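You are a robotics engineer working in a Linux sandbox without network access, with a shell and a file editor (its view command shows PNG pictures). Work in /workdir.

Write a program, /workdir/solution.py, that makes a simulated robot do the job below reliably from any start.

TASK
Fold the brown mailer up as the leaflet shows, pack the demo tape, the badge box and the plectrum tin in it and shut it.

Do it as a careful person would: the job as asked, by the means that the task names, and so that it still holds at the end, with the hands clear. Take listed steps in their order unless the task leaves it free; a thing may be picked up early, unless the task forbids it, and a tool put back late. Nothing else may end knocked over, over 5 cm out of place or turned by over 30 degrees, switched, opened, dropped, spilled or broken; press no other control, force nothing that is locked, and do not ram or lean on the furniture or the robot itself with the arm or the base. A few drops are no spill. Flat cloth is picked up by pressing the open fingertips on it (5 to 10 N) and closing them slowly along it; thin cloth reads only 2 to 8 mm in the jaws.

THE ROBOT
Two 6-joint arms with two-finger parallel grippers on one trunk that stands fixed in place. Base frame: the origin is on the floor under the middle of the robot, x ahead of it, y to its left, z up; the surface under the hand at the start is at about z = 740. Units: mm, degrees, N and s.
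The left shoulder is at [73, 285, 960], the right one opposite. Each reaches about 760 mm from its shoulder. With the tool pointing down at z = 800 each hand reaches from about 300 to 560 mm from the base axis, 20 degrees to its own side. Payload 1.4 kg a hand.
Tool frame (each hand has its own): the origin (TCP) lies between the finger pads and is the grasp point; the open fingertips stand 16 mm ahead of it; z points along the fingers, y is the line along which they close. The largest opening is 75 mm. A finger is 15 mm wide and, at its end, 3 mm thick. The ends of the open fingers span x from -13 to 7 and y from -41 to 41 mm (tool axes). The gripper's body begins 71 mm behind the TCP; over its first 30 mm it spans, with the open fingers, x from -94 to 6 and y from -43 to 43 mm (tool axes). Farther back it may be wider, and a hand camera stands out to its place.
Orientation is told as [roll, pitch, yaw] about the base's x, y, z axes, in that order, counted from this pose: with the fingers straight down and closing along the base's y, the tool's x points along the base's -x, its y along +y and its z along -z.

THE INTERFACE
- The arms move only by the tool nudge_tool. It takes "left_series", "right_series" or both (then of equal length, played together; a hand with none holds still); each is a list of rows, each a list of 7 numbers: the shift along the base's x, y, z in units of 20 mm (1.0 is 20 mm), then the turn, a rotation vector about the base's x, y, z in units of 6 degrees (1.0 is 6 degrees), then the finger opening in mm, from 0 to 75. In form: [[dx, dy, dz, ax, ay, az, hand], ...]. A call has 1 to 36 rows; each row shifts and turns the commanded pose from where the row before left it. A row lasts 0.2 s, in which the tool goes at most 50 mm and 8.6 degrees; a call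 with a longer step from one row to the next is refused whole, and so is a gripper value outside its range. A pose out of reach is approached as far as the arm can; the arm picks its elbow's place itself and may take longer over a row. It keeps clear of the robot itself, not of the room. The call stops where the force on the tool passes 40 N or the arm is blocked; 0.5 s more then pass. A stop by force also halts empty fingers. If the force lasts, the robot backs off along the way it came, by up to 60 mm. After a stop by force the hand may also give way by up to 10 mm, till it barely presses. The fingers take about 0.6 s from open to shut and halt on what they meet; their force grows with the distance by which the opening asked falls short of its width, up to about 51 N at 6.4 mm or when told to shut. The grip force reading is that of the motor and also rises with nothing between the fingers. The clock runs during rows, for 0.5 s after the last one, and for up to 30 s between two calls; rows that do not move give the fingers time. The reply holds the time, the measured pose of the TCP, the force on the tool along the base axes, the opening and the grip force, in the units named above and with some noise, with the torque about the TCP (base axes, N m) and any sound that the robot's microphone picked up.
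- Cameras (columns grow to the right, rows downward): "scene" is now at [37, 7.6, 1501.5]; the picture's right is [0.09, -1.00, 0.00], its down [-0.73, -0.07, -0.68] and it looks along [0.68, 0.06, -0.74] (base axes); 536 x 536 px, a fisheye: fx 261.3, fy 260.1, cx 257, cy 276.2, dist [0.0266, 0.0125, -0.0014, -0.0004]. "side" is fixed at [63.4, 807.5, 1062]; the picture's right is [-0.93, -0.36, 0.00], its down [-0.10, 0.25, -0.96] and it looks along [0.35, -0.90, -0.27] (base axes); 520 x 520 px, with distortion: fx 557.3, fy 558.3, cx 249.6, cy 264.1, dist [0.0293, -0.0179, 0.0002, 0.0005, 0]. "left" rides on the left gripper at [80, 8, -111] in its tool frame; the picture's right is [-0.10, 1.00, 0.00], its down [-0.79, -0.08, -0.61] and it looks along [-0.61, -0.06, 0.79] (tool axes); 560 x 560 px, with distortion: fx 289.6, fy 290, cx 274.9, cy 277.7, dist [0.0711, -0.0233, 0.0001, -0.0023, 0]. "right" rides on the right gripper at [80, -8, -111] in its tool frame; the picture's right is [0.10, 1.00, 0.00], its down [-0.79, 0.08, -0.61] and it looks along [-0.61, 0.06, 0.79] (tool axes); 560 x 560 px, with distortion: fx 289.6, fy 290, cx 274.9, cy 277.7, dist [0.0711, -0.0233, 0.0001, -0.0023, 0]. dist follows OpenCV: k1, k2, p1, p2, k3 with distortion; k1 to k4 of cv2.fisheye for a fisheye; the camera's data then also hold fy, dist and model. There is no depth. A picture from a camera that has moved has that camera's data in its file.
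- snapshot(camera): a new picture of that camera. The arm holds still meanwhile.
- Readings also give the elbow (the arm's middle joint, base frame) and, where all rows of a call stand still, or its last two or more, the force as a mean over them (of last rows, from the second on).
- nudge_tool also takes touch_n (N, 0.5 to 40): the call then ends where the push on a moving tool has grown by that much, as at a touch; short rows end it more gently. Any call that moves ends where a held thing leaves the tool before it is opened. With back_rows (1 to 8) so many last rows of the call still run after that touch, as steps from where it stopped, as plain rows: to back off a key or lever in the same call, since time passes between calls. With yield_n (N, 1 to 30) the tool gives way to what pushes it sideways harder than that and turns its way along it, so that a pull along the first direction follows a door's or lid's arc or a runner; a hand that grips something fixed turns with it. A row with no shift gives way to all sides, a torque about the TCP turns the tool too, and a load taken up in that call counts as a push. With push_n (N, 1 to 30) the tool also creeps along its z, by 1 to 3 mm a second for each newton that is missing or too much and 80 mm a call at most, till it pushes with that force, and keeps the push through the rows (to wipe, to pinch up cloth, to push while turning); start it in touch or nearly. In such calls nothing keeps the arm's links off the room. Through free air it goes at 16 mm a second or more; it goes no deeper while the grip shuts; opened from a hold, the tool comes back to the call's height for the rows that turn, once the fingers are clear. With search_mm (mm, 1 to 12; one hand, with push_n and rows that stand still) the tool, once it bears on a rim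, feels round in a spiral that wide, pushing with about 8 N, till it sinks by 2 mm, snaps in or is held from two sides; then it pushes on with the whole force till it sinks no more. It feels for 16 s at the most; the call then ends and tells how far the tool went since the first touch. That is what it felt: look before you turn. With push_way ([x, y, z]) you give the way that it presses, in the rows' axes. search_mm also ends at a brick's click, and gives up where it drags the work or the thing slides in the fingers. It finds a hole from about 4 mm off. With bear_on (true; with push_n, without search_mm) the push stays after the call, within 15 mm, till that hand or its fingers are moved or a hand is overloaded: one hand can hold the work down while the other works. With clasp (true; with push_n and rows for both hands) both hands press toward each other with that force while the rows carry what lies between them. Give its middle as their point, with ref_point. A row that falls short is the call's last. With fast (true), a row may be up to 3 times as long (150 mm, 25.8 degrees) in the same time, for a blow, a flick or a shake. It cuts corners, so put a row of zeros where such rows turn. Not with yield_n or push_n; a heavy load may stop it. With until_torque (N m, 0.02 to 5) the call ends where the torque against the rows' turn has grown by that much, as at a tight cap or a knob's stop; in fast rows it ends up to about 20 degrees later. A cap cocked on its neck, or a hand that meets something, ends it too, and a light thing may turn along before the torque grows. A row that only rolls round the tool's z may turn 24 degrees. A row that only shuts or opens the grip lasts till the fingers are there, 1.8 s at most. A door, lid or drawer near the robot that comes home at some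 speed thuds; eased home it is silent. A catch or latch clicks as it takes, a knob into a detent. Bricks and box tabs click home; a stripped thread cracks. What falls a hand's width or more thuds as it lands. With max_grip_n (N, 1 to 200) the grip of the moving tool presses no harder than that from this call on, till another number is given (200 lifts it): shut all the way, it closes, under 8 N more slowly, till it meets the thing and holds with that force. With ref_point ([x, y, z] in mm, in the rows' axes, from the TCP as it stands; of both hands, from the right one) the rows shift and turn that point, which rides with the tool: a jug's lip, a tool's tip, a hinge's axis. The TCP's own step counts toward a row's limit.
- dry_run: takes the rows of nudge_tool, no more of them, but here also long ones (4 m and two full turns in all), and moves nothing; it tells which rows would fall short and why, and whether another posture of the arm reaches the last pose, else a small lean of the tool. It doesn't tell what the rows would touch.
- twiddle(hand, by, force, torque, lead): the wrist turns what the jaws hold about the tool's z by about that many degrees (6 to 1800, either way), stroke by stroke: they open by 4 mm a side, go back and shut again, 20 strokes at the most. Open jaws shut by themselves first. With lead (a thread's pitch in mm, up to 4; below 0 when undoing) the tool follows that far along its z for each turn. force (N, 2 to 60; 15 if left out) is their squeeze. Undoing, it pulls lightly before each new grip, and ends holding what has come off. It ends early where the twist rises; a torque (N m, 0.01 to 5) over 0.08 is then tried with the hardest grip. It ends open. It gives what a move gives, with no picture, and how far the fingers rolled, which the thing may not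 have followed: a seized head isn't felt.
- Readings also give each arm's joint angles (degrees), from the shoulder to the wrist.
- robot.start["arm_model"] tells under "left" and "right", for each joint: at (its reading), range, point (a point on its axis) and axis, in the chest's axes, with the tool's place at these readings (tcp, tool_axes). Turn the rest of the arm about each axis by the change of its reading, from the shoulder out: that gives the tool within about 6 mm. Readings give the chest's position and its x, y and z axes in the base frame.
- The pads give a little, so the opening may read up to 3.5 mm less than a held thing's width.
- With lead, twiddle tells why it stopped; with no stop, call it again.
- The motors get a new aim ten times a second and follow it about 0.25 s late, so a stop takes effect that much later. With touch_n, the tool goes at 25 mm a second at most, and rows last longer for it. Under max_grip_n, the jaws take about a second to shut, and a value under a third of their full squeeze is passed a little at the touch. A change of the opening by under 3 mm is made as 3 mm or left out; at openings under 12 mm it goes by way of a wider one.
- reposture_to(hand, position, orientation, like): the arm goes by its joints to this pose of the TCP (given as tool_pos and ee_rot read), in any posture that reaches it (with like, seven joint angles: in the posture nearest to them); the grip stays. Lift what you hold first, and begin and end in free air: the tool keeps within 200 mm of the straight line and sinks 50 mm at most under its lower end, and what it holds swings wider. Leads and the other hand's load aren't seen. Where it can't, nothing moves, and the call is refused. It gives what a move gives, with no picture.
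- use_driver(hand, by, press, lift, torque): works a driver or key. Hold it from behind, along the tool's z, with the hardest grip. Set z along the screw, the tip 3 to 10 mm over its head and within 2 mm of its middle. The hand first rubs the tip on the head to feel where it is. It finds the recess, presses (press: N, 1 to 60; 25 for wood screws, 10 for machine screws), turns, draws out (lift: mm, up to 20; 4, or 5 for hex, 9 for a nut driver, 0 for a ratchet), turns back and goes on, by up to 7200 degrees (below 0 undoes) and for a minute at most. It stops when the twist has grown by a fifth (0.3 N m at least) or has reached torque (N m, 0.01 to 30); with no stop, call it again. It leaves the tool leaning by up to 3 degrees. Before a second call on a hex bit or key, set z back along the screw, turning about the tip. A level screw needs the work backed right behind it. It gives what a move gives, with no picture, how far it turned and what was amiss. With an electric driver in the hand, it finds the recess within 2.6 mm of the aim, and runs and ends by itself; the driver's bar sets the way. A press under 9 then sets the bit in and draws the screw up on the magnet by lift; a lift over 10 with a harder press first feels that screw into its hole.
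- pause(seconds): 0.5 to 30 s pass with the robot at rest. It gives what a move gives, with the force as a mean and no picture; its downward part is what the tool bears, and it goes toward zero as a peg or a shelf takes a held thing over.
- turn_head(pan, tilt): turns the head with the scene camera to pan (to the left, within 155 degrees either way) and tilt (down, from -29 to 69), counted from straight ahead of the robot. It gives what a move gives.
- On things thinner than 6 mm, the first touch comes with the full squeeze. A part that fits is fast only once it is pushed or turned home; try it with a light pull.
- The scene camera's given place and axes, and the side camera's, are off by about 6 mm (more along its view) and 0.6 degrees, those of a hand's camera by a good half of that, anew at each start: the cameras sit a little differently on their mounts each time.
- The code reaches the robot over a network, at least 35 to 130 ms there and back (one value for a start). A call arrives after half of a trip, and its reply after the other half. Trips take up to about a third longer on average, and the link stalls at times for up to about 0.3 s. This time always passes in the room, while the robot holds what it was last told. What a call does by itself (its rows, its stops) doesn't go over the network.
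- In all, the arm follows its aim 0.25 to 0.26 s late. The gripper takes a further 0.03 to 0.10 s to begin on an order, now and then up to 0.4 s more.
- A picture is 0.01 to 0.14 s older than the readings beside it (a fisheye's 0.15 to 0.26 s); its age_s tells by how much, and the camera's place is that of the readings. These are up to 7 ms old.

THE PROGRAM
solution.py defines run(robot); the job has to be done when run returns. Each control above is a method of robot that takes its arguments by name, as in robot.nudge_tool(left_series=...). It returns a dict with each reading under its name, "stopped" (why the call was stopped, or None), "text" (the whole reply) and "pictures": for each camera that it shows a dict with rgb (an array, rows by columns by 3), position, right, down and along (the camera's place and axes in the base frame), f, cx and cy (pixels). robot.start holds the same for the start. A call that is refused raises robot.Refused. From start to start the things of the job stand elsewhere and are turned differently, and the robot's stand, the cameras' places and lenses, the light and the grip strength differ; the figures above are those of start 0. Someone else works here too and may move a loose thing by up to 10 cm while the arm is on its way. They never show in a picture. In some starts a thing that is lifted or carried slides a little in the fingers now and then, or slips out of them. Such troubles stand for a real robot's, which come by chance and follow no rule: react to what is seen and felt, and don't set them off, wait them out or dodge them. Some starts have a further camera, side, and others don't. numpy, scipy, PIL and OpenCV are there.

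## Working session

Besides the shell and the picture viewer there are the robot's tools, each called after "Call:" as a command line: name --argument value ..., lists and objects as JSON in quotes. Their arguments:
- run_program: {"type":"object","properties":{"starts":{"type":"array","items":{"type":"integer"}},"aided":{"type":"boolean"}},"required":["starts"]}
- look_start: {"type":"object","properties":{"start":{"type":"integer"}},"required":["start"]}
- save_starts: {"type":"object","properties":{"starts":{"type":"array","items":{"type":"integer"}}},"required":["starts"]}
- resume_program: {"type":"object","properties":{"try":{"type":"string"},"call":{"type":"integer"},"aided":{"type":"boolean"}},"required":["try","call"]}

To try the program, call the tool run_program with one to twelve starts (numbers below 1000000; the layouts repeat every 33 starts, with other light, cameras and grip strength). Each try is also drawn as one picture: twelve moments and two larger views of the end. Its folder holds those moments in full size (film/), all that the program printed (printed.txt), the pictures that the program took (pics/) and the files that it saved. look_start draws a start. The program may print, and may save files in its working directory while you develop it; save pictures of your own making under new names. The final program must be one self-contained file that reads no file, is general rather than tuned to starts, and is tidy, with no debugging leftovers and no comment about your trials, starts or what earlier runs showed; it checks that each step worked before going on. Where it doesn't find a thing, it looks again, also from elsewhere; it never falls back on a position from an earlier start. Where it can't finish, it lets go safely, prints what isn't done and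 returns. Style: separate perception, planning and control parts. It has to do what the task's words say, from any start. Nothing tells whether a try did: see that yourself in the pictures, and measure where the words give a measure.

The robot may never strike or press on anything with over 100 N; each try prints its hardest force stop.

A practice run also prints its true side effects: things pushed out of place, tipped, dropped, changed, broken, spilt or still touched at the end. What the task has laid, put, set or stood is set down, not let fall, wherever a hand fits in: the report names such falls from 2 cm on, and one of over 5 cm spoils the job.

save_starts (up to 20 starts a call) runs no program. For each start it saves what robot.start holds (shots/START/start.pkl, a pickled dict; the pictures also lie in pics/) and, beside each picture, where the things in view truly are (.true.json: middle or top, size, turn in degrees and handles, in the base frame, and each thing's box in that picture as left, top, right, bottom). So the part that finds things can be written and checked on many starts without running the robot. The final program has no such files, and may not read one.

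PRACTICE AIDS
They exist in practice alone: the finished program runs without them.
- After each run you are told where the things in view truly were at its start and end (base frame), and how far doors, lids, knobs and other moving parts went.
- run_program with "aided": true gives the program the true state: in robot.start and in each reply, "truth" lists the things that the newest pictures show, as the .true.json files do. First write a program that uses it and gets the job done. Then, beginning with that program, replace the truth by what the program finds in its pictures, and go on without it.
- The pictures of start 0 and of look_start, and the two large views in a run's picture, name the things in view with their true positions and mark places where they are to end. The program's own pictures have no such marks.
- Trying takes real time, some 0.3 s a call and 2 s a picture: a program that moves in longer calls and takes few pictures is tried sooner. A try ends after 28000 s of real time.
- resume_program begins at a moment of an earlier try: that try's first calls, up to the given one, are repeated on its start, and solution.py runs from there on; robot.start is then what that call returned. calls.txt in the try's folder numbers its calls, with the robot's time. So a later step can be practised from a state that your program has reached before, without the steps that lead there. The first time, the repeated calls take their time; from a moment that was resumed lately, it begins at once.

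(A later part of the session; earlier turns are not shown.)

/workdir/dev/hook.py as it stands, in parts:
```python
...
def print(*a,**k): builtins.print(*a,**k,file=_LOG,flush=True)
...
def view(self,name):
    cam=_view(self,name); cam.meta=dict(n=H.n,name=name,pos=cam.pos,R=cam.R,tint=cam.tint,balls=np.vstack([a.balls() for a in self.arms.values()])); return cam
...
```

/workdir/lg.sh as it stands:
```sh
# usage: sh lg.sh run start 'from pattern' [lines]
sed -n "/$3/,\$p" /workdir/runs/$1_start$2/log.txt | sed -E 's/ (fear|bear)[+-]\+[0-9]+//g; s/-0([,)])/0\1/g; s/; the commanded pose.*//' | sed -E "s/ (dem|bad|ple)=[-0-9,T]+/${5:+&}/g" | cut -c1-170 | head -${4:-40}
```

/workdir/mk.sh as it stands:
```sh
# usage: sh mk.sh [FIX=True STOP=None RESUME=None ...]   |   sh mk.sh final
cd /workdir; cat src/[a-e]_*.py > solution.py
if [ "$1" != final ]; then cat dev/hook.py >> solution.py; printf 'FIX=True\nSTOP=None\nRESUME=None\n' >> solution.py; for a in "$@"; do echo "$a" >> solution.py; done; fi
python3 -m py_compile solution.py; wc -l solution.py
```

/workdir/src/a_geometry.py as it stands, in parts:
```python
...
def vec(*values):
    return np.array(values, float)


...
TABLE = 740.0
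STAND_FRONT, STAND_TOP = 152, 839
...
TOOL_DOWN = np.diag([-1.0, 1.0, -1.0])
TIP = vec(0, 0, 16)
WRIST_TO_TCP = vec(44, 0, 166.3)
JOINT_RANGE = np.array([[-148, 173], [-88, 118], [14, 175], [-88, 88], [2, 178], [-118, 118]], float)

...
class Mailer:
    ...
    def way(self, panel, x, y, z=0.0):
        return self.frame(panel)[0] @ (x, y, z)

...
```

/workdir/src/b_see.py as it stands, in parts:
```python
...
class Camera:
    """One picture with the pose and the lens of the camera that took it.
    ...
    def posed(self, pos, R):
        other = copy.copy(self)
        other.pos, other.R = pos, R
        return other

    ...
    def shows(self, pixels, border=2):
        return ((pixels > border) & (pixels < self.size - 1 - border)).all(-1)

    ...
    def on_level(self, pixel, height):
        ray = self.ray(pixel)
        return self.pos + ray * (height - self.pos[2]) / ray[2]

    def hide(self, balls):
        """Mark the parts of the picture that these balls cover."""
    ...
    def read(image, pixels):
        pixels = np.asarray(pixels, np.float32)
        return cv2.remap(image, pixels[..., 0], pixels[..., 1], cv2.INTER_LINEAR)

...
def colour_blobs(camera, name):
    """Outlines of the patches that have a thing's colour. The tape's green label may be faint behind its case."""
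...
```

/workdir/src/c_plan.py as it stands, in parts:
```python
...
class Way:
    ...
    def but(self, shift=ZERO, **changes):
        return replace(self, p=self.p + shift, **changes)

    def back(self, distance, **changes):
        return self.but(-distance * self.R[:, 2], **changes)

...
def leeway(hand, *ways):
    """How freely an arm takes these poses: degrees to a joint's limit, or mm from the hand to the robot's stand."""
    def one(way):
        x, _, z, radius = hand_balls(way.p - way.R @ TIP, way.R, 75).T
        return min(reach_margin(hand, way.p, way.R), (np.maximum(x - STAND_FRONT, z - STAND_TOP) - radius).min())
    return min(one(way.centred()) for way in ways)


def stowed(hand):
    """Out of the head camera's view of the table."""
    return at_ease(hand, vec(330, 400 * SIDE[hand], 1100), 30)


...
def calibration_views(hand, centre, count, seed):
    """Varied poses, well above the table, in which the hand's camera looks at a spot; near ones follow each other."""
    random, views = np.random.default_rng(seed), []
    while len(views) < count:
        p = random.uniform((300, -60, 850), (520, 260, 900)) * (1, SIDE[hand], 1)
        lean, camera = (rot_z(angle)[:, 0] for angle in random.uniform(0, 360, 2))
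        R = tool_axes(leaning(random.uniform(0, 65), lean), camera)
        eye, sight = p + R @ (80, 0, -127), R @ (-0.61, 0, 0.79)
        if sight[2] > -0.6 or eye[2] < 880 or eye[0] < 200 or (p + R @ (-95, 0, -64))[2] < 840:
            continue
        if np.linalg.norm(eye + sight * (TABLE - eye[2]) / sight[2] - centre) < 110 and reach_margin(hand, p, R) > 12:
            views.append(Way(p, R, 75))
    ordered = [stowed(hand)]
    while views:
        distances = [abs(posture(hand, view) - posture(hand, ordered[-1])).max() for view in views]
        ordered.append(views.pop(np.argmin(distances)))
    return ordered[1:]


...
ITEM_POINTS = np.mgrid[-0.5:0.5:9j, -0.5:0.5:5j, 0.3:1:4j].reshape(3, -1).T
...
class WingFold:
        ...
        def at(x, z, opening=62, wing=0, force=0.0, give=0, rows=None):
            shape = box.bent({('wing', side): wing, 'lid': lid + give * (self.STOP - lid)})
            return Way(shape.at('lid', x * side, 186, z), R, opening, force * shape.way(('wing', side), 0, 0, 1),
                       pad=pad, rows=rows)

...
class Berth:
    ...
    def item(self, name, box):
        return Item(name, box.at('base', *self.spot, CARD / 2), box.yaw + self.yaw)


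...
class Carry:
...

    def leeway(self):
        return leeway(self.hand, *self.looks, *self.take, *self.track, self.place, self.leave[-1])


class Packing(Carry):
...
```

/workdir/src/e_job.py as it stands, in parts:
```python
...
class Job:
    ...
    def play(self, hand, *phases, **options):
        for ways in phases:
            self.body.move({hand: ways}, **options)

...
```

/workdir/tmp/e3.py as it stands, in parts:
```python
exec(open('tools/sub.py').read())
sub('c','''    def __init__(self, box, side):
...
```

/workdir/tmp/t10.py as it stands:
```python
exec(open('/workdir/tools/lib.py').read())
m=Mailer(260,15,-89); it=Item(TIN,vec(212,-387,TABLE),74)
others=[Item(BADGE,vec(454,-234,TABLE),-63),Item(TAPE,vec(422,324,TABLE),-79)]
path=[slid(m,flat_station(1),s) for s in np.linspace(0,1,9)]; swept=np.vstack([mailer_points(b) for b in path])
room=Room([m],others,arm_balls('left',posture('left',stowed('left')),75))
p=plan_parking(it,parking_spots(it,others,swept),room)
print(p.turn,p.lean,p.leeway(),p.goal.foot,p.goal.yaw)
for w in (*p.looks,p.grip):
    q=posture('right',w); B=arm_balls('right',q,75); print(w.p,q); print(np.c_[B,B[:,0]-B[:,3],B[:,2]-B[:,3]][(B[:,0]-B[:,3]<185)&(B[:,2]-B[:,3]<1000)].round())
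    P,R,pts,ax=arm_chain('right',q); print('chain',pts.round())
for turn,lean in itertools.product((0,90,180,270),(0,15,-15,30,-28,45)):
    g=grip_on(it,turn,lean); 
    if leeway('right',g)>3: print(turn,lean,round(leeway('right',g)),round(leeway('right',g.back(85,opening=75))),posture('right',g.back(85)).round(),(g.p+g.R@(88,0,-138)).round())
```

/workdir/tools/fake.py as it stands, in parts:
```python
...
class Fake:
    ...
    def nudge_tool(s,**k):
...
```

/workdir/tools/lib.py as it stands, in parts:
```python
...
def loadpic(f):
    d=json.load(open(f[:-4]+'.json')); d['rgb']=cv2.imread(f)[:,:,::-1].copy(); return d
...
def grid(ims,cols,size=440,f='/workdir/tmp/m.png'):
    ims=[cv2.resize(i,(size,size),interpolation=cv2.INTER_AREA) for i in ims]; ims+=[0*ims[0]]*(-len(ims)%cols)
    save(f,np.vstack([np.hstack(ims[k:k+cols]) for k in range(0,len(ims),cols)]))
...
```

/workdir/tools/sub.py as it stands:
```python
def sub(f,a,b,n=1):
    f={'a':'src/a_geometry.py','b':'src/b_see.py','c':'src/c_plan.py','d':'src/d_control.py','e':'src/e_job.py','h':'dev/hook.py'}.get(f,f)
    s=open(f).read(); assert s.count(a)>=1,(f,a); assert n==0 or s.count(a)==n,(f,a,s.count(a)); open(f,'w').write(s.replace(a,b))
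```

```bash
cd /workdir && sh lg.sh 086 10 '== .* make room' 16 1; sh lg.sh 086 13 '== .* make room' 30 1;  sh lg.sh 086 16 '== .* fold the front' 14; sh lg.sh 086 16 '== .* pack the badge' 8 1; sh lg.sh 086 9 '== .* pack the demo' 10 1; tail -4 runs/086_start15/log.txt | cut -c1-200
```

```text
== 59 make room for it sim 77 real 162
61 ITEM badge box scene (0,0,-1) 
63 ITEM plectrum tin scene (-1,-3,-3) 
65 ITEM demo tape scene (1,2,1) 
66 looks r(401,-57,88) F(-1,0,1) e(-1,-1,0) r(0,0,0) w74.9  
67 ITEM plectrum tin right none 
Starting over: the plectrum tin is not where it was.
69 ITEM plectrum tin scene (-1,-2,-3) 
70 looks r(400,-56,87) F(0,1,1) e(-1,-1,-2) r(0,0,0) w74.9  
71 ITEM plectrum tin right none 
Starting over: the plectrum tin is not where it was.
73 ITEM plectrum tin scene (-1,-2,-3) 
== 59 make room for it sim 93 real 178
61 ITEM badge box scene (2,-3,-1) 
63 ITEM plectrum tin scene (3,-2,3) 
65 ITEM demo tape scene (-1,2,3) 
66 looks r(-99,-257,89) F(-2,0,0) e(-1,2,-1) r(0,1,0) w75.0  
67 ITEM badge box right (2,1,1) 
68 looks r(-96,-253,46) F(1,-1,1) e(0,1,0) r(0,0,0) w75.0  
69 ITEM badge box right (3,1,1) 
70 take r(-97,-254,3) F(-1,1,1) e(-1,1,-1) r(0,0,0) w75.0  
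71 width r(-97,-255,4) F(1,-1,-1) e(-1,0,-1) r(0,0,0) w64.0  
72 grip r(-97,-254,4) F(0,0,1) e(-1,1,-1) r(0,0,0) w48.9  
73 carry r(-95,-254,36) F(-1,1,-2) e(1,0,-1) r(0,0,0) w48.9 bad=338,-187,781,-54,T1 
74 carry r(-106,-353,37) F(0,0,-1) e(26,185,1) r(0,0,-35) w24.9 bad=341,-229,749,-46  <stopped in row 6 (right hand): the held thing left the tool
Starting over: stopped in row 6 (right hand): the held thing left the tool
76 ITEM badge box scene (2,-4,-1) 
77 looks r(-98,-297,90) F(-1,0,0) e(-2,4,1) r(1,0,0) w74.8  
78 ITEM badge box right (3,1,1) 
79 looks r(-97,-294,47) F(1,0,0) e(-1,2,0) r(0,0,0) w74.8  
80 ITEM badge box right (3,1,1) 
81 take r(-97,-294,7) F(0,0,0) e(-2,3,2) r(0,0,0) w74.8  
82 width r(-96,-295,7) F(-1,0,0) e(0,2,2) r(0,0,0) w63.6  
== 95 fold the front wall sim 162 real 847
96 approach l(61,-89,2) F(0,0,10) e(2,-1,1) r(0,0,0) w0.0 r(2,261,-1) F(1,-2,10) e(1,-2,-2) r(0,0,0) w0.0  
97 slide l(59,-116,2) F(1,-1,0) e(18,30,1) r(-2,0,-8) w0.0 r(19,239,2) F(1,0,0) e(-79,35,0) r(0,6,-5) w0.0 @=398,75,-158  <stopped in row 11 (left hand): the force on the
Starting over: stopped in row 11 (left hand): the force on the tool passed its limit at 40 N (the readings are from after the stop)
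98 back_out l(60,-118,62) F(0,0,-1) e(-1,0,-1) r(0,0,0) w0.0  
99 back_out r(27,241,59) F(-1,1,-1) e(-2,3,-2) r(0,0,-1) w0.0  
100 pose_both l(-51,-164,235) F(2,0,0) e(-5,1,-4) r(0,1,0) w0.0 r(131,281,236) F(-1,1,1) e(-2,2,-3) r(0,-1,0) w0.0  
103 SURVEY 669/765=0.87 0.2s d (-1,1,-1)  
104 approach l(64,-95,2) F(-1,-1,8) e(5,-4,1) r(-1,-1,1) w0.0 r(5,259,0) F(-1,0,9) e(1,-1,-1) r(0,0,0) w0.0  
105 slide l(50,-120,2) F(4,1,5) e(-3,-12,1) r(-3,1,1) w0.0 r(26,248,1) F(-5,0,7) e(21,4,-1) r(0,-4,0) w0.0 @=367,93,-175 
106 shove r(24,248,0) F(1,0,8) e(39,8,-1) r(2,-8,0) w0.0  
107 leave l(56,-110,97) F(0,-1,0) e(2,-3,6) r(0,0,0) w0.0 r(7,242,91) F(0,0,0) e(0,-2,0) r(-1,0,0) w0.0 @=368,93,-175 
111 SURVEY 592/703=0.84 0.2s d (-1,0,0)  
112 attempt r(-28,9,3) F(1,0,1) e(1,1,2) r(0,0,0) w0.0  
== 274 pack the badge box sim 593 real 1560
275 drag r(404,-54,364) F(1,1,1) e(1,0,6) r(2,0,0) w29.5  
276 pinch l(-3,-63,52) F(0,0,0) e(-2,-5,4) r(0,0,1) w49.7  
277 pinch l(-4,-57,52) F(0,0,1) e(-3,-4,4) r(0,0,1) w2.4 front=90 @=378,9,-89 
278 track l(-4,-59,51) F(-2,-2,0) e(-3,-6,3) r(-1,0,1) w2.4 @=418,6,-89 T2 
279 let_go l(-4,-59,111) F(0,1,-2) e(-3,-4,3) r(-1,1,1) w49.7 @=417,6,-89 
280 pose_both l(-243,-37,240) F(-1,2,1) e(-2,-4,2) r(0,0,0) w49.7 r(240,-44,236) F(-1,-1,1) e(0,-2,-3) r(0,0,0) w29.5  
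283 SURVEY 774/800=0.97 0.2s d (0,1,-1)  
== 324 pack the demo tape sim 688 real 1725
325 looks l(-460,-52,118) F(-1,0,1) e(2,0,1) r(0,0,0) w74.9  
326 ITEM demo tape left none 
Starting over: the demo tape is not where it was.
330 SURVEY 764/813=0.94 0.2s d (0,-1,0)  
331 look r(37,-29,189) F(1,-2,0) e(-4,1,-1) r(0,0,0) w50.4  
332 INBOX demo tape False (-473,-2,34) 53 0 
333 look r(238,-40,240) F(0,2,0) e(-2,1,1) r(1,0,0) w50.4  
334 pose_both l(-396,-93,359) F(0,0,-1) e(4,-3,0) r(-1,0,0) w74.9 r(397,-91,367) F(0,0,1) e(-3,-1,8) r(1,0,1) w50.4  
335 ITEM demo tape scene (2,2,-1) 
59 CAL 5 [ 2.  -2.8  0. ] left [-0.1  0.2 -0.1  0.8 -0.1  3.9] [ 5.3  0.7 -1.7] right [-0.   0.1  0.2  1.4 -0.1 -1.1] [10.2 -2.1 -0. ]
59 ITEM demo tape scene (9,12,6) 
59 ITEM badge box scene (14,11,2) 
59 ITEM plectrum tin scene (13,10,-1) 
```

```bash
cd /workdir && grep -n "^def blobs" -B12 -A150 src/b_see.py | sed -n 1,190p; cat tools/items.py
```

```text
340-    """Corners, as shares of a thing's size, of the part of it that its colour gives away.
341-
342-    The corners are blunted as pixels of that many mm blur them.
343-    """
344-    low, high, blunt = {TAPE: ((-0.455, -0.38, 0.07), (0.125, -0.38, 0.97), 2.6 * pixel * vec(1, 0, 1)),
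345-                        BADGE: ((-0.49, -0.49, 0.1), (0.49, 0.49, 0.97), 0.8 * pixel * vec(1, 1, 0)),
346-                        TIN: ((-0.49, -0.49, 0.15), (0.49, 0.49, 0.92), (4 + 0.5 * pixel) * vec(1, 1, 0))}[name]
347-    signs = np.array([(x, y, z) for x in (1, -1) for y in (1, -1) for z in (1, -1)])
348-    corners = np.where(signs > 0, high, low)
349-    return np.vstack([corners - signs * cut for cut in np.diag(blunt / SIZES[name]) if cut.any()])
350-
351-
352:def blobs(strength):
353-    """Convex outlines of the patches where the strength passes 1, each drawn at half of its contrast."""
354-    mask = cv2.morphologyEx((strength > 1).astype(np.uint8), cv2.MORPH_OPEN, np.ones((3, 3), np.uint8))
355-    count, labels, boxes, _ = cv2.connectedComponentsWithStats(cv2.dilate(mask, np.ones((5, 5), np.uint8)))
356-    for index in range(1, count):
357-        left, top, width, height, area = boxes[index]
358-        if area > 90:
359-            window = np.s_[top:top + height, left:left + width]
360-            patch = strength[window] * (labels[window] == index)
361-            fine = cv2.resize(patch.astype(np.float32), None, fx=3, fy=3, interpolation=cv2.INTER_LINEAR)
362-            inside = (fine > np.median(patch[patch > 1]) / 2).astype(np.uint8)
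363-            points = cv2.findNonZero(cv2.morphologyEx(inside, cv2.MORPH_OPEN, np.ones((7, 7), np.uint8)))
364-            if points is not None:
365-                yield (cv2.convexHull(points)[:, 0] - 1) / 3 + (left, top)
366-
367-
368-def colour_blobs(camera, name):
369-    """Outlines of the patches that have a thing's colour. The tape's green label may be faint behind its case."""
370-    if name != TAPE:
371-        return blobs({BADGE: camera.warmth / -0.16, TIN: camera.greenness / -0.07}[name] * (camera.bright > 12))
372-    label = cv2.GaussianBlur(camera.greenness, (0, 0), 0.9) * (camera.bright > 12)
373-    dim = camera.bright < 0.8 * np.percentile(camera.bright, 80)
374-    return itertools.chain(blobs(label / 0.028), blobs(label * dim / 0.014))
375-
376-
377-def find_item(camera, name, near=None, floor=TABLE):
378-    """A thing as it stands in a picture, or None. With near, only within 150 mm of that place."""
379-    angles = np.linspace(0, 2 * np.pi, 36, endpoint=False)
380-    ways = np.array([np.cos(angles), np.sin(angles)])
381-    best, least = None, 0.7
382-    for blob in colour_blobs(camera, name):
383-        middle = camera.on_level(blob.mean(0), floor + SIZES[name][2] / 2)
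384-        ahead = (middle - camera.pos) @ camera.R[:, 2] > 0
385-        if not (ahead and camera.shows(blob).all() and 100 < middle[0] < 760 and abs(middle[1]) < 680):
386-            continue
387-        if near is not None and np.linalg.norm((middle - near)[:2]) > 150:
388-            continue
389-        extent = (blob @ ways).max(0)
390-        scale = np.linalg.norm(middle - camera.pos) / camera.focal[0]
391-        part = coloured_part(name, scale)
392-        for yaw in range(0, 360 if name == TAPE else 180, 30):
393-            def guess(x):
394-                return Item(name, vec(middle[0] + x[0], middle[1] + x[1], floor), yaw + x[2])
395-
396-            def misfit(x):
397-                return ((camera.project(guess(x).at(part)) @ ways).max(0) - extent) * scale + x[3]
398-
399-            x = np.zeros(4)
400-            for robustness in (8, 1.5):
401-                x, _ = least_squares(misfit, x, vec(60, 60, 40, 0.3), robustness)
402-            item, error = guess(x), (abs(misfit(x)).mean() + abs(x[3]) / 3) / (2 + scale)
403-            if error < least and (name != TAPE or (camera.pos - item.foot) @ rot_z(item.yaw)[:, 1] < 0):
404-                best, least = item, error
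405-    return best
406-
407-
408-def seen_in_box(camera, name, box):
409-    """Whether a picture from above the box shows a good patch of a thing's colour inside it."""
410-    for blob in colour_blobs(camera, name):
411-        middle = camera.on_level(blob.mean(0), TABLE + 0.7 * SIZES[name][2])
412-        pixel = np.linalg.norm(middle - camera.pos) / camera.focal[0]
413-        area = cv2.contourArea(blob.astype(np.float32)) * pixel ** 2
414-        if area > 250 and (abs(box.local(middle)[:2]) < (84, 60)).all():
415-            return True
416-    return False
417-
418-
419-class ArmErrors:
420-    """How an arm and its camera truly stand, given its readings.
421-
422-    Each term has a typical value and a spread: the joints' zeros, their sag per N m, the play of their gears,
423-    the shift and the tilt of the arm's foot, and the shift and the turn of the camera on its mount.
424-    """
425-    TERMS = {'zero': (np.zeros(6), vec(0.4, 0.6, 0.5, 2.0, 1.5, 2.2)),
426-             'sag': (vec(0, 0.05, 0.07, 0.47, 0.42, 0), vec(0.001, 0.02, 0.04, 0.15, 0.17, 0.001)),
427-             'play': (vec(0.15, 0.05, 0.02, 0.04, 0.05, 0.04), np.full(6, 0.015)),
428-             'shift': (vec(6, -1, -3), vec(7, 3, 3.5)),
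429-             'tilt': (vec(0, -0.95, 0), vec(0.25, 0.3, 0.001)),
430-             'camera shift': (ZERO, np.full(3, 2.7)),
431-             'camera turn': (ZERO, np.full(3, 0.2))}
432-    TYPICAL, SPREAD = (np.concatenate(column) for column in zip(*TERMS.values()))
433-
434-    def __init__(self, hand, change=0.0):
435-        self.hand = hand
436-        cuts = np.cumsum([len(typical) for typical, _ in self.TERMS.values()])[:-1]
437-        self.terms = dict(zip(self.TERMS, np.split(self.TYPICAL + change, cuts)))
438-        self.tilt = rotation(self.terms['tilt'])
439-
440-    def _offsets(self, q, flanks):
441-        return self.terms['zero'] + self.terms['sag'] * weight_torques(self.hand, q) - self.terms['play'] * flanks
442-
443-    def true_pose(self, q, flanks):
444-        """Pose of the TCP at these readings; flanks tells which way each joint last moved."""
445-        p, R = forward(self.hand, q + self._offsets(q, flanks))
446-        foot = shoulder(self.hand)
447-        return foot + self.terms['shift'] + self.tilt @ (p - foot), self.tilt @ R
448-
449-    def readings_for(self, p, R, flanks):
450-        """Joint readings at which the TCP truly has this pose."""
451-        foot = shoulder(self.hand)
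452-        q = inverse(self.hand, foot + (p - foot - self.terms['shift']) @ self.tilt, self.tilt.T @ R, stretch=True)
453-        return q - self._offsets(q - self.terms['zero'], flanks)
454-
455-    def camera_pose(self, shot):
456-        p, R = self.true_pose(shot.q, shot.flanks)
457-        return p + R @ (shot.mount + self.terms['camera shift']), R @ rotation(self.terms['camera turn']) @ shot.axes
458-
459-
460-@dataclass
461-class Shot:
462-    """A hand camera's picture with the arm's readings and the camera's given place on the tool."""
463-    hand: str
464-    camera: Camera
465-    q: np.ndarray
466-    flanks: np.ndarray
467-    mount: np.ndarray
468-    axes: np.ndarray
469-
470-
471-def calibrate(blank, shots):
472-    """Both arms' errors and the blank's exact place, from pictures of the flat blank.
473-
474-    Also returns how many pictures of the poorer hand agree with the result.
475-    """
476-    sightings = []
477-    for shot in shots:
478-        fit = locate_camera(shot.camera, blank)
479-        if fit.matched > 50 and fit.share > 0.6:
480-            doubt = 9 * np.linalg.inv(fit.information[:6, :6] + 1e-6 * np.eye(6)) + np.diag([0.09] * 3 + [0.0025] * 3)
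481-            sightings.append((shot, fit.cameras[0], np.linalg.cholesky(np.linalg.inv(doubt)).T))
482-
483-    def unpack(x):
484-        return {hand: ArmErrors(hand, change) for hand, change in zip(SIDE, np.split(x[3:], 2))}
485-
486-    def residuals(x):
487-        errors, T, rows = unpack(x), rot_z(x[2]), [np.zeros(0)]
488-        for shot, seen, weight in sightings:
489-            p, R = errors[shot.hand].camera_pose(shot)
490-            seen_at = blank.pos + (*x[:2], 0) + T @ (seen.pos - blank.pos)
491-            rows.append(weight @ np.r_[p - seen_at, rotvec_of(R @ (T @ seen.R).T)])
492-        return np.concatenate(rows)
493-
494-    spread = np.r_[12, 12, 1.5, ArmErrors.SPREAD, ArmErrors.SPREAD]
495-    x, _ = least_squares(residuals, np.zeros(len(spread)), spread, 60, 2)
496-    x, _ = least_squares(residuals, x, spread, 2, 3)
497-    agree = abs(residuals(x)).reshape(-1, 6).max(1) < 3.5
498-    count = min(sum(good and shot.hand == hand for good, (shot, _, _) in zip(agree, sightings)) for hand in SIDE)
499-    return unpack(x), blank.placed(*(blank.pos[:2] + x[:2]), blank.yaw + x[2]), count
exec(open('/workdir/tools/lib.py').read())
def cam_of(run,meta):
    snaps=[int(l.split()[0]) for l in open(f'/workdir/runs/{run}/calls.txt') if 'snapshot' in l]
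    fs=sorted((f for f in glob.glob(f'/workdir/runs/{run}/pics/*.png') if '/000_' not in f),key=lambda f:int(f.split('/')[-1].split('_')[0]))
    f=fs[::-1][snaps[::-1].index(meta['n'])]; assert meta['name'] in f
    c=Camera(loadpic(f),meta['tint']).posed(meta['pos'],meta['R']); c.hide(meta['balls']); return c
if __name__=='__main__':
    run=sys.argv[1]; ims=[]
    for L in pickle.load(open(f'/workdir/runs/{run}/looks.pkl','rb')):
        if L['kind']=='item' and L['cams'][0]['n'] in map(int,sys.argv[2:]):
            c=cam_of(run,L['cams'][0]); im=np.clip(c.rgb*(200/np.percentile(c.bright,95)),0,255).astype(np.uint8)
            for b in colour_blobs(c,L['name']): cv2.polylines(im,[np.int32(b)],True,(255,0,255),1)
            print(find_item(c,L['name'],L['near']),L['truth'] and L['truth']['centre']); ims.append(im)
    grid(ims,min(len(ims),3),500)
```

```bash
cd /workdir && python3 tools/items.py 086_start9 326 && cp tmp/m.png tmp/m1.png; ls runs/086_start10 runs/086_start10/pics | tail -22 | tr '\n' ' '; sh lg.sh 086 16 '^283 SURVEY' 8 1; sh lg.sh 086 9 '^335 ITEM' 8 1
```

```text
None [413.0, 475.0, 775.0]
062_right.json 062_right.png 064_right.json 064_right.png 066_right.json 066_right.png 070_scene.json 070_scene.png 073_scene.json 073_scene.png 075_scene.json 075_scene.png 077_scene.json 077_scene.png 079_right.json 079_right.png 082_scene.json 082_scene.png 084_right.json 084_right.png 087_scene.json 087_scene.png 283 SURVEY 774/800=0.97 0.2s d (0,1,-1)  
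284 looks r(457,-123,89) F(1,0,1) e(1,0,2) r(1,0,0) w74.9  
285 ITEM badge box right (-3,3,0) 
286 looks r(454,-112,45) F(0,1,1) e(1,-2,-1) r(0,0,0) w74.9 bad=345,-515,749,-12 
287 ITEM badge box right none bad=354,-545,749,-12
Starting over: the badge box is not where it was.
288 pose_both l(-242,-38,240) F(0,0,0) e(-2,-4,2) r(0,0,0) w49.7 r(241,-43,238) F(0,-1,0) e(1,-1,0) r(0,0,0) w74.9  
291 SURVEY 782/811=0.96 0.2s d (0,0,-1)  
335 ITEM demo tape scene (2,2,-1) 
336 looks l(-458,-46,118) F(1,0,0) e(2,0,2) r(-1,0,0) w74.9  
337 ITEM demo tape left (0,0,-2) 
338 looks l(-465,-25,85) F(1,-2,0) e(1,0,3) r(-1,0,0) w74.9  
339 ITEM demo tape left (0,0,-1) 
340 take l(-471,-5,51) F(1,0,0) e(3,-2,4) r(0,0,0) w74.9  
341 width l(-470,-5,51) F(0,-1,0) e(3,-3,4) r(-1,0,0) w31.2  
342 grip l(-471,-4,51) F(0,0,0) e(2,-1,4) r(0,0,0) w16.8 dem=412,473,775,-38 
```

View /workdir/tmp/m1.png

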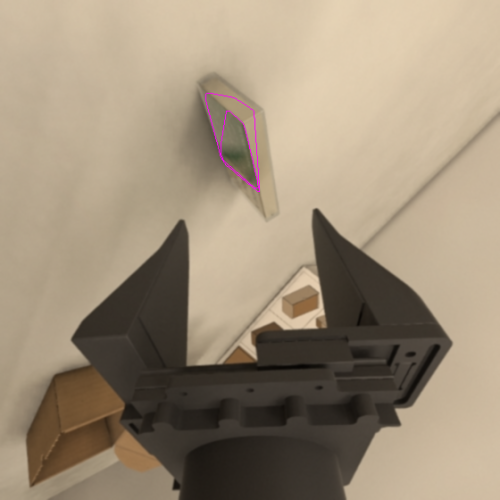

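```bash
cd /workdir && python3 - <<'E'
exec(open('/workdir/tools/lib.py').read())
ims=[]
Ls=[L for L in pickle.load(open('runs/086_start10/looks.pkl','rb')) if L['kind']=='item' and L['cams'][0]['name']=='right']
for L,f in zip(Ls,('079_right','084_right')):
    meta=L['cams'][0]; c=Camera(loadpic(f'runs/086_start10/pics/{f}.png'),meta['tint']).posed(meta['pos'],meta['R']); c.hide(meta['balls'])
    im=np.clip(c.rgb*(200/np.percentile(c.bright,95)),0,255).astype(np.uint8)
    for b in colour_blobs(c,L['name']): cv2.polylines(im,[np.int32(b)],True,(255,0,255),1); print(c.shows(b).all(), c.on_level(b.mean(0),748))
    im2=im.copy(); g=np.mgrid[0:560,0:560][::-1].reshape(2,-1).T; im2[~c.shows(g).reshape(560,560)]//=3
    ims+=[im,im2]; break
grid(ims,2,500)
E
sed -n 1,75p src/b_see.py
```

```text
True [ 224.28 -386.2   748.  ]


# ======================================================================================
# Perception: cameras, the mailer's outline, the things to pack, the arms' errors
# ======================================================================================


class Camera:
    """One picture with the pose and the lens of the camera that took it.

    Colours are told as warmth (blue to brown) and greenness (red to green), both counted from the tint of the
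    pale table. Where the tint isn't given, the picture's own pale parts tell it.
    """

    def __init__(self, picture, tint=None):
        self.pos = vec(*picture['position'])
        u, _, v = np.linalg.svd(np.column_stack([picture['right'], picture['down'], picture['along']]))
        self.R = u @ v
        self.focal = vec(picture['f'], picture.get('fy', picture['f']))
        self.centre = vec(picture['cx'], picture['cy'])
        self.lens = np.r_[picture.get('dist', ()), np.zeros(5)][:5]
        self.fisheye = picture.get('model') == 'fisheye'
        self.rgb = cv2.GaussianBlur(np.asarray(picture['rgb'], np.float32), (0, 0), 0.7)
        self.size = vec(*self.rgb.shape[1::-1])
        red, green, blue = cv2.split(self.rgb + 8)
        self.bright = self.rgb.mean(2)
        self.lit = self.bright > 0.45 * np.percentile(self.bright, 80)
        warmth = (red - blue) / (red + blue)
        greenness = 0.42 * warmth + (green - red) / (green + red)
        if tint is None:
            tint = np.percentile(warmth[self.lit], 20), np.median(greenness[self.lit])
        self.tint, self.warmth, self.greenness = tint, warmth - float(tint[0]), greenness - float(tint[1])
        self.clear = np.ones_like(self.bright)

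    def posed(self, pos, R):
        other = copy.copy(self)
        other.pos, other.R = pos, R
        return other

    def nudged(self, change):
        """The camera shifted by change[:3] and turned by change[3:]."""
        return self.posed(self.pos + change[:3], rotation(change[3:]) @ self.R)

    def project(self, points):
        x, y, z = np.moveaxis((points - self.pos) @ self.R, -1, 0)
        k = self.lens
        if self.fisheye:
            r = np.hypot(x, y) + 1e-9
            t = np.arctan2(r, z)
            scale = t * np.polyval([k[3], k[2], k[1], k[0], 1], t * t) / r
            u, v = x * scale, y * scale
        else:
            depth = np.maximum(z, np.hypot(x, y) / 1.55 + 1e-9)
            x, y = x / depth, y / depth
            r2 = x * x + y * y
            scale = 1 + r2 * (k[0] + r2 * (k[1] + r2 * k[4]))
            u = x * scale + 2 * k[2] * x * y + k[3] * (r2 + 2 * x * x)
            v = y * scale + 2 * k[3] * x * y + k[2] * (r2 + 2 * y * y)
        return np.stack([u, v], -1) * self.focal + self.centre

    def shows(self, pixels, border=2):
        return ((pixels > border) & (pixels < self.size - 1 - border)).all(-1)

    def ray(self, pixel):
        """Line of sight through a pixel, found by refining the lens-free guess."""
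        slope = (pixel - self.centre) / self.focal
        for _ in range(12):
            slope = slope + (pixel - self.project(self.pos + self.R @ (*slope, 1))) / self.focal
        return self.R @ (*slope, 1)

    def on_level(self, pixel, height):
        ray = self.ray(pixel)
        return self.pos + ray * (height - self.pos[2]) / ray[2]

    def hide(self, balls):
```

View /workdir/tmp/m.png

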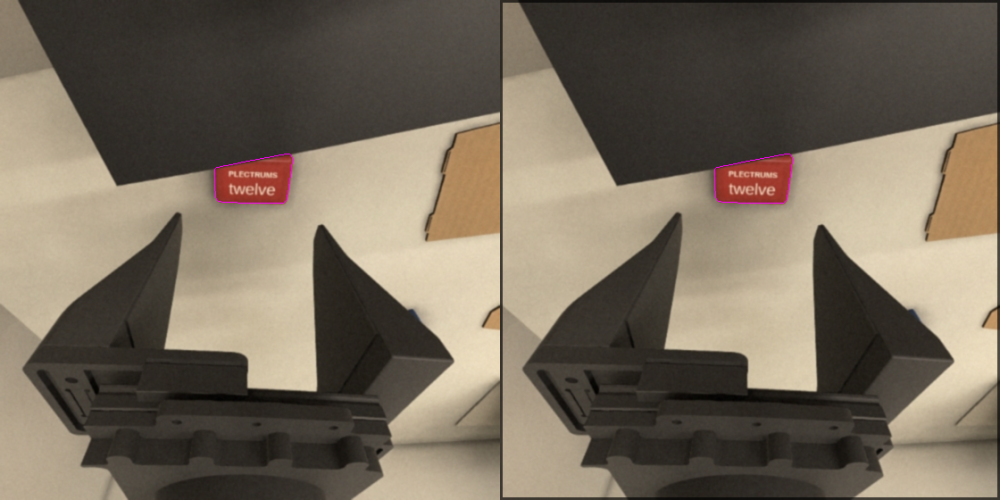

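```bash
cd /workdir && python3 - <<'E'
exec(open('/workdir/tools/lib.py').read())
Ls=[L for L in pickle.load(open('runs/086_start10/looks.pkl','rb')) if L['kind']=='item']
for L,f in ((Ls[-4],'079_right'),(Ls[-3],'082_scene')):
    meta=L['cams'][0]; print(meta['name'],meta['pos']); c=Camera(loadpic(f'runs/086_start10/pics/{f}.png'),meta['tint']).posed(meta['pos'],meta['R'])
    if meta['name']=='right':
        for px in ((118,185),(293,154),(499,113),(20,0)): print([c.on_level(vec(*px)*1.12,z).round() for z in (800,820,840,860)])
    else:
        for u in (200,268,330):
            col=c.bright[:,u]; v=next(v for v in range(280,400) if col[v:v+12].max()<0.42*np.percentile(c.bright,80)); print(u,v,[c.on_level(vec(u,v-1),z).round() for z in (800,820,840,860)])
E
```

```text
right [ 136.62 -375.79  956.21]
[array([ 190., -467.,  800.]), array([ 183., -455.,  820.]), array([ 176., -444.,  840.]), array([ 170., -432.,  860.])]
[array([ 190., -357.,  800.]), array([ 184., -359.,  820.]), array([ 177., -362.,  840.]), array([ 170., -364.,  860.])]
[array([ 191., -249.,  800.]), array([ 184., -265.,  820.]), array([ 177., -282.,  840.]), array([ 170., -298.,  860.])]
[array([ 106., -467.,  800.]), array([ 110., -455.,  820.]), array([ 114., -444.,  840.]), array([ 118., -432.,  860.])]
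scene [  30.96   -3.17 1491.71]
200 348 [array([178., 150., 800.]), array([174., 146., 820.]), array([169., 141., 840.]), array([165., 137., 860.])]
268 349 [array([178., -33., 800.]), array([173., -33., 820.]), array([169., -32., 840.]), array([165., -31., 860.])]
330 347 [array([ 179., -204.,  800.]), array([ 174., -198.,  820.]), array([ 170., -192.,  840.]), array([ 166., -186.,  860.])]
```

```bash
cd /workdir && cat > tmp/e4.py <<'E'
exec(open('tools/sub.py').read())
sub('c','''    def leeway(self):
        return leeway(self.hand, *self.looks, *self.take, *self.track, self.place, self.leave[-1])
''','''    def leeway(self):
        sight = min(sight_past_stand(look, self.item) for look in self.looks)
        return min(leeway(self.hand, *self.looks, *self.take, *self.track, self.place, self.leave[-1]), sight)
''')
sub('c','''def stowed(hand):''','''def sight_past_stand(way, item):
    """By how many mm the hand's camera, in this pose, sees all of a thing past the edge of the robot's stand."""
    eye, nearest = way.p + way.R @ EYE, item.at(ITEM_POINTS)[:, 0].min()
    return max(eye[0], np.interp(STAND_TOP + 23, (TABLE, eye[2]), (nearest, eye[0]))) - STAND_FRONT - 16


def stowed(hand):''')
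sub('c','p + R @ (80, 0, -127), R @','p + R @ EYE, R @')
sub('a','TIP = vec(0, 0, 16)\n','TIP = vec(0, 0, 16)\nEYE = vec(80, 0, -111) - TIP\n')
E
python3 tmp/e4.py; python3 tmp/t10.py | head -1
cat > tmp/lg.py <<'E'
def let_go(self, hand, opening=50):
    here = self.arms[hand].here()
    self.play(hand, [here.but(rows=2), here.but(opening=opening, rows=3), here.back(20, opening=opening)], settle=0)
    self.body.view(hand); self.body.view('scene'); self.body.view('side')
    self.play(hand, [here.back(40, opening=opening)], settle=0)
    self.body.view(hand); self.body.view('scene')
    self.play(hand, [here.back(60, opening=opening)], settle=0)
    self.body.view(hand); self.body.view('scene')
    1/0
Job.let_go=let_go
E
sed -i "s/; self.body.view('side')//" tmp/lg.py; sh mk.sh "RESUME='086'" "$(cat tmp/lg.py)"
```

```text
90 -28 20.67521007490383 [ 335. -470.  740.] -30
2347 solution.py
```

Call:
resume_program --try "086_start14" --call 214 --aided true

```text
start 14: the program ran to its end; ended at 465 s after 15 calls; force stops 0; side effects: none; picture: runs/087_start14/film.png
truly, at the start (base frame, mm): brown mailer middle [441.0, -41.0, 741.0], turned 156.0 degrees; demo tape middle [320.0, 246.0, 775.0], turned -92.0 degrees; brown mailer inside top [439.0, -45.0, 743.0], turned 156.0 degrees; badge box middle [595.0, -288.0, 749.0], turned 109.0 degrees; plectrum tin middle [410.0, -418.0, 748.0], turned -73.0 degrees; brown mailer right inner wall middle [252.0, 42.0, 741.0], turned to 0.0 degrees (shut 90.0, open 0.0); brown mailer right wall top middle [288.0, 26.0, 741.0], turned to 0.0 degrees (shut 90.0, open 0.0); brown mailer right outer wall middle [324.0, 10.0, 741.0], turned to -0.0 degrees (shut 90.0, open 0.0); brown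 mailer lid middle [366.0, -210.0, 741.0], turned to -0.0 degrees (shut 90.0, open 0.0); brown mailer right front ear middle [375.0, 88.0, 741.0], turned to -0.0 degrees (shut 90.0, open 0.0); brown mailer tuck flap middle [331.0, -290.0, 741.0], turned to -0.0 degrees (shut 90.0, open 0.0); brown mailer right lid wing middle [269.0, -166.0, 741.0], turned to 0.0 degrees (shut 90.0, open 0.0); brown mailer right back ear middle [301.0, -80.0, 741.0], turned to 0.0 degrees (shut 90.0, open 0.0); brown mailer back wall middle [403.0, -126.0, 741.0], turned to -0.0 degrees (shut 90.0, open 0.0); brown mailer left lid wing middle [464.0, -252.0, 741.0], turned to 0.0 degrees (shut 90.0, open 0.0); brown mailer front wall middle [478.0, 44.0, 741.0], turned to 0.0 degrees (shut 90.0, open 0.0)
truly, at the end (base frame, mm): brown mailer middle [376.0, -3.0, 741.0], turned -91.0 degrees; demo tape middle [331.0, 465.0, 775.0], turned -45.0 degrees; brown mailer inside top [380.0, -3.0, 743.0], turned -91.0 degrees; badge box middle [524.0, -476.0, 749.0], turned 0.0 degrees; plectrum tin middle [407.0, -473.0, 748.0], turned 0.0 degrees; brown mailer left inner wall middle [379.0, 203.0, 742.0], turned to 0.4 degrees (shut 90.0, open 0.0); brown mailer right inner wall middle [373.0, -210.0, 742.0], turned to 0.3 degrees (shut 90.0, open 0.0); brown mailer left lid wing middle [499.0, 102.0, 839.0], turned to -1.4 degrees (shut 90.0, open 0.0); brown mailer left wall top middle [379.0, 164.0, 742.0], turned to -0.4 degrees (shut 90.0, open 0.0); brown mailer right lid wing middle [496.0, -112.0, 839.0], turned to -1.2 degrees (shut 90.0, open 0.0); brown mailer right wall top middle [373.0, -170.0, 742.0], turned to -0.3 degrees (shut 90.0, open 0.0)
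truly, parts that move: brown mailer right inner wall turns from 90 (shut) to 0 (open) degrees: 0 at the start, 0 to 0.5 on the way, 0.3 at the end; brown mailer right wall top turns from 90 (shut) to 0 (open) degrees: 0 at the start, -0.4 to 0 on the way, -0.3 at the end; brown mailer right outer wall turns from 90 (shut) to 0 (open) degrees: -0 at the start, -0.1 to 0.5 on the way, 0.1 at the end; brown mailer lid turns from 90 (shut) to 0 (open) degrees: -0 at the start, -90.1 to 7.4 on the way, -45.1 at the end; brown mailer right front ear turns from 90 (shut) to 0 (open) degrees: -0 at the start, -73.6 to 152.9 on the way, 88.7 at the end; brown mailer tuck flap turns from 90 (shut) to 0 (open) degrees: -0 at the start, -0 to -0 on the way, 0 at the end; brown mailer right lid wing turns from 90 (shut) to 0 (open) degrees: 0 at the start, -1.5 to 1.4 on the way, -1.2 at the end; brown mailer right back ear turns from 90 (shut) to 0 (open) degrees: 0 at the start, -27.8 to 150.9 on the way, 87.2 at the end
```

```bash
cd /workdir; sh lg.sh 087 14 '==' 14; ls runs/087_start14/pics | grep png | tail -8
```

```text
== 214 roll the left wall sim 0 real 720
215 drag r(404,-43,360) F(-1,-1,-2) e(2,1,2) r(0,0,0) w0.0 front=89 back=78 lid=-45 fear+=89 bear+=87 wing+=-1 fear-=88 bear-=87 wing-=-1 @=369,-3,-90 
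216 pinch l(2,-59,46) F(0,0,1) e(2,-2,-2) r(0,0,0) w49.9  
217 pinch l(2,-55,46) F(-2,-1,0) e(1,-3,-2) r(0,1,0) w2.3 back=77 @=365,-3,-91 T1 
218 track l(4,-57,46) F(-1,-1,1) e(0,-4,-2) r(-1,0,0) w2.3 front=88 back=76 @=375,-2,-91 
219 let_go l(6,-57,65) F(-1,-1,0) e(3,-1,-3) r(-1,0,0) w49.7 front=87 @=376,-3,-91 
222 let_go l(6,-57,86) F(-1,0,-1) e(3,-1,-2) r(-1,0,0) w49.7  
225 let_go l(5,-59,107) F(-1,-1,-1) e(2,-1,0) r(-1,0,0) w49.7  
CRASH Traceback (most recent call last):
  File "solution.py", line 2329, in run
    step()
    ~~~~^^
  File "solution.py", line 2127, in fold_side
    self.achieve(lambda: side in self.locked and self.mailer.angles['outer', side] > 75, attempt,
254_right.png
261_left.png
262_scene.png
264_left.png
265_scene.png
267_left.png
268_scene.png
270_scene.png
```

```bash
cd /workdir && cat > solution.py <<'E'
def show(r):
    T={t['name']:t for t in r.get('truth',[])}
    m=T.get('brown mailer'); print(r['clock'],r['left_tool_pos'],r['left_width'],r['left_grip_force'],m and (m['centre'],m['tilt']),[(k,t['now']) for k,t in T.items() if 'front wall' in k],r['stopped'])
def run(robot):
    show(robot.start)
    z=[0,0,0,0,0,0]
    r=robot.nudge_tool(left_series=[z+[0]]*2+[z+[50]]*3+[[0,0,1,0,0,0,50]]); show(r); print(r['text'][-300:])
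    show(robot.snapshot(camera='left')); robot.snapshot(camera='scene')
    r=robot.nudge_tool(left_series=[[0,0,1,0,0,0,50]]*2); show(r)
    show(robot.snapshot(camera='left'))
E
```

```text
(no output)
```

Call:
resume_program --try "086_start14" --call 218 --aided true

```text
start 14: the program crashed; ended at 458 s after 2 calls; force stops 0; side effects: mo box front is still touched; picture: runs/088_start14/film.png
truly, at the start (base frame, mm): brown mailer middle [441.0, -41.0, 741.0], turned 156.0 degrees; demo tape middle [320.0, 246.0, 775.0], turned -92.0 degrees; brown mailer inside top [439.0, -45.0, 743.0], turned 156.0 degrees; badge box middle [595.0, -288.0, 749.0], turned 109.0 degrees; plectrum tin middle [410.0, -418.0, 748.0], turned -73.0 degrees; brown mailer right inner wall middle [252.0, 42.0, 741.0], turned to 0.0 degrees (shut 90.0, open 0.0); brown mailer right wall top middle [288.0, 26.0, 741.0], turned to 0.0 degrees (shut 90.0, open 0.0); brown mailer right outer wall middle [324.0, 10.0, 741.0], turned to -0.0 degrees (shut 90.0, open 0.0); brown mailer lid middle [366.0, -210.0, 741.0], turned to -0.0 degrees (shut 90.0, open 0.0); brown mailer right front ear middle [375.0, 88.0, 741.0], turned to -0.0 degrees (shut 90.0, open 0.0); brown mailer tuck flap middle [331.0, -290.0, 741.0], turned to -0.0 degrees (shut 90.0, open 0.0); brown mailer right lid wing middle [269.0, -166.0, 741.0], turned to 0.0 degrees (shut 90.0, open 0.0); brown mailer right back ear middle [301.0, -80.0, 741.0], turned to 0.0 degrees (shut 90.0, open 0.0); brown mailer back wall middle [403.0, -126.0, 741.0], turned to -0.0 degrees (shut 90.0, open 0.0); brown mailer left lid wing middle [464.0, -252.0, 741.0], turned to 0.0 degrees (shut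 90.0, open 0.0); brown mailer front wall middle [478.0, 44.0, 741.0], turned to 0.0 degrees (shut 90.0, open 0.0)
truly, at the end (base frame, mm): brown mailer middle [357.0, 0.0, 747.0], turned -89.0 degrees; demo tape middle [331.0, 465.0, 775.0], turned -45.0 degrees; brown mailer inside top [361.0, 0.0, 748.0], turned -89.0 degrees; badge box middle [524.0, -476.0, 749.0], turned 0.0 degrees; plectrum tin middle [407.0, -473.0, 748.0], turned 0.0 degrees; brown mailer front wall middle [299.0, -1.0, 789.0], turned to 81.3 degrees (shut 90.0, open 0.0); brown mailer right front ear middle [325.0, -89.0, 789.0], turned to 88.7 degrees (shut 90.0, open 0.0); brown mailer left front ear middle [323.0, 87.0, 789.0], turned to 88.3 degrees (shut 90.0, open 0.0); brown mailer back wall middle [426.0, 1.0, 776.0], turned to 74.2 degrees (shut 90.0, open 0.0); brown mailer right back ear middle [404.0, -88.0, 784.0], turned to 87.2 degrees (shut 90.0, open 0.0); brown mailer left back ear middle [401.0, 89.0, 784.0], turned to 87.2 degrees (shut 90.0, open 0.0); brown mailer right outer wall middle [359.0, -128.0, 747.0], turned to 0.1 degrees (shut 90.0, open 0.0); brown mailer left outer wall middle [355.0, 127.0, 747.0], turned to 0.1 degrees (shut 90.0, open 0.0); brown mailer lid middle [490.0, 2.0, 831.0], turned to -45.3 degrees (shut 90.0, open 0.0); brown mailer right wall top middle [359.0, -168.0, 747.0], turned to -0.3 degrees (shut 90.0, open 0.0); brown mailer left wall top middle [354.0, 167.0, 747.0], turned to -0.4 degrees (shut 90.0, open 0.0)
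truly, parts that move: brown mailer right inner wall turns from 90 (shut) to 0 (open) degrees: 0 at the start, 0 to 0.3 on the way, 0.3 at the end; brown mailer right wall top turns from 90 (shut) to 0 (open) degrees: 0 at the start, -0.3 to 0 on the way, -0.3 at the end; brown mailer right outer wall turns from 90 (shut) to 0 (open) degrees: -0 at the start, -0 to 0.1 on the way, 0.1 at the end; brown mailer lid turns from 90 (shut) to 0 (open) degrees: -0 at the start, -45.3 to -0 on the way, -45.3 at the end; brown mailer right front ear turns from 90 (shut) to 0 (open) degrees: -0 at the start, -0 to 88.7 on the way, 88.7 at the end; brown mailer tuck flap turns from 90 (shut) to 0 (open) degrees: -0 at the start, -0 to -0 on the way, 0 at the end; brown mailer right lid wing turns from 90 (shut) to 0 (open) degrees: 0 at the start, -1.2 to 0 on the way, -1.2 at the end; brown mailer right back ear turns from 90 (shut) to 0 (open) degrees: 0 at the start, 0 to 87.2 on the way, 87.2 at the end
456.2 [312.7, -4.4, 806.9] 2.4 58.1 ([376.0, -2.0, 742.0], 1) [('brown mailer front wall', 86.8)] None
458.2 [317.1, -4.2, 818.1] 49.9 0.1 ([357.0, 0.0, 747.0], 6) [('brown mailer front wall', 81.3)] None
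t_joint angles: [-20.0, -9.4, 0.0, 82.5, 76.3, 92.5, -2.9]
right_elbow: [37.9, -291.9, 1220.1]
left joints allow a turn about the tool's z of: [80.0, -160.0]
chest position: [-0.1, 0.1, 960.2]
chest axes: [[1.0, 0.0, 0.0], [0.0, 1.0, 0.0], [0.0, 0.0, 1.0]]
head pan, tilt: [0.0, 61.9]
stops so far: 1
Traceback (most recent call last):
  File "solution.py", line 8, in run
    show(robot.snapshot(camera='left')); robot.snapshot(camera='scene')
    ~~~~^^^^^^^^^^^^^^^^^^^^^^^^^^^^^^^
  File "solution.py", line 3, in show
    m=T.get('brown mailer'); print(r['clock'],r['left_tool_pos'],r['left_width'],r['left_grip_force'],m and (m['centre'],m['tilt']),[(k,t['now']) for k,t in T.items() if 'front wall' in k],r['stopped'])
                                   ~^^^^^^^^^
KeyError: 'clock'
```

```bash
cd /workdir; cat runs/088_start14/printed.txt | cut -c1-400; ls runs/088_start14/pics | grep png | tail -4
```

```text
456.2 [312.7, -4.4, 806.9] 2.4 58.1 ([376.0, -2.0, 742.0], 1) [('brown mailer front wall', 86.8)] None
458.2 [317.1, -4.2, 818.1] 49.9 0.1 ([357.0, 0.0, 747.0], 6) [('brown mailer front wall', 81.3)] None
t_joint angles: [-20.0, -9.4, 0.0, 82.5, 76.3, 92.5, -2.9]
right_elbow: [37.9, -291.9, 1220.1]
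left joints allow a turn about the tool's z of: [80.0, -160.0]
chest position: [-0.1, 0.1, 960.2]
chest axes: [[1.0, 0.0, 0.0], [0.0, 1.0, 0.0], [0.0, 0.0, 1.0]]
head pan, tilt: [0.0, 61.9]
stops so far: 1
Traceback (most recent call last):
  File "solution.py", line 8, in run
    show(robot.snapshot(camera='left')); robot.snapshot(camera='scene')
    ~~~~^^^^^^^^^^^^^^^^^^^^^^^^^^^^^^^
  File "solution.py", line 3, in show
    m=T.get('brown mailer'); print(r['clock'],r['left_tool_pos'],r['left_width'],r['left_grip_force'],m and (m['centre'],m['tilt']),[(k,t['now']) for k,t in T.items() if 'front wall' in k],r['stopped'])
                                   ~^^^^^^^^^
KeyError: 'clock'
261_left.png
```

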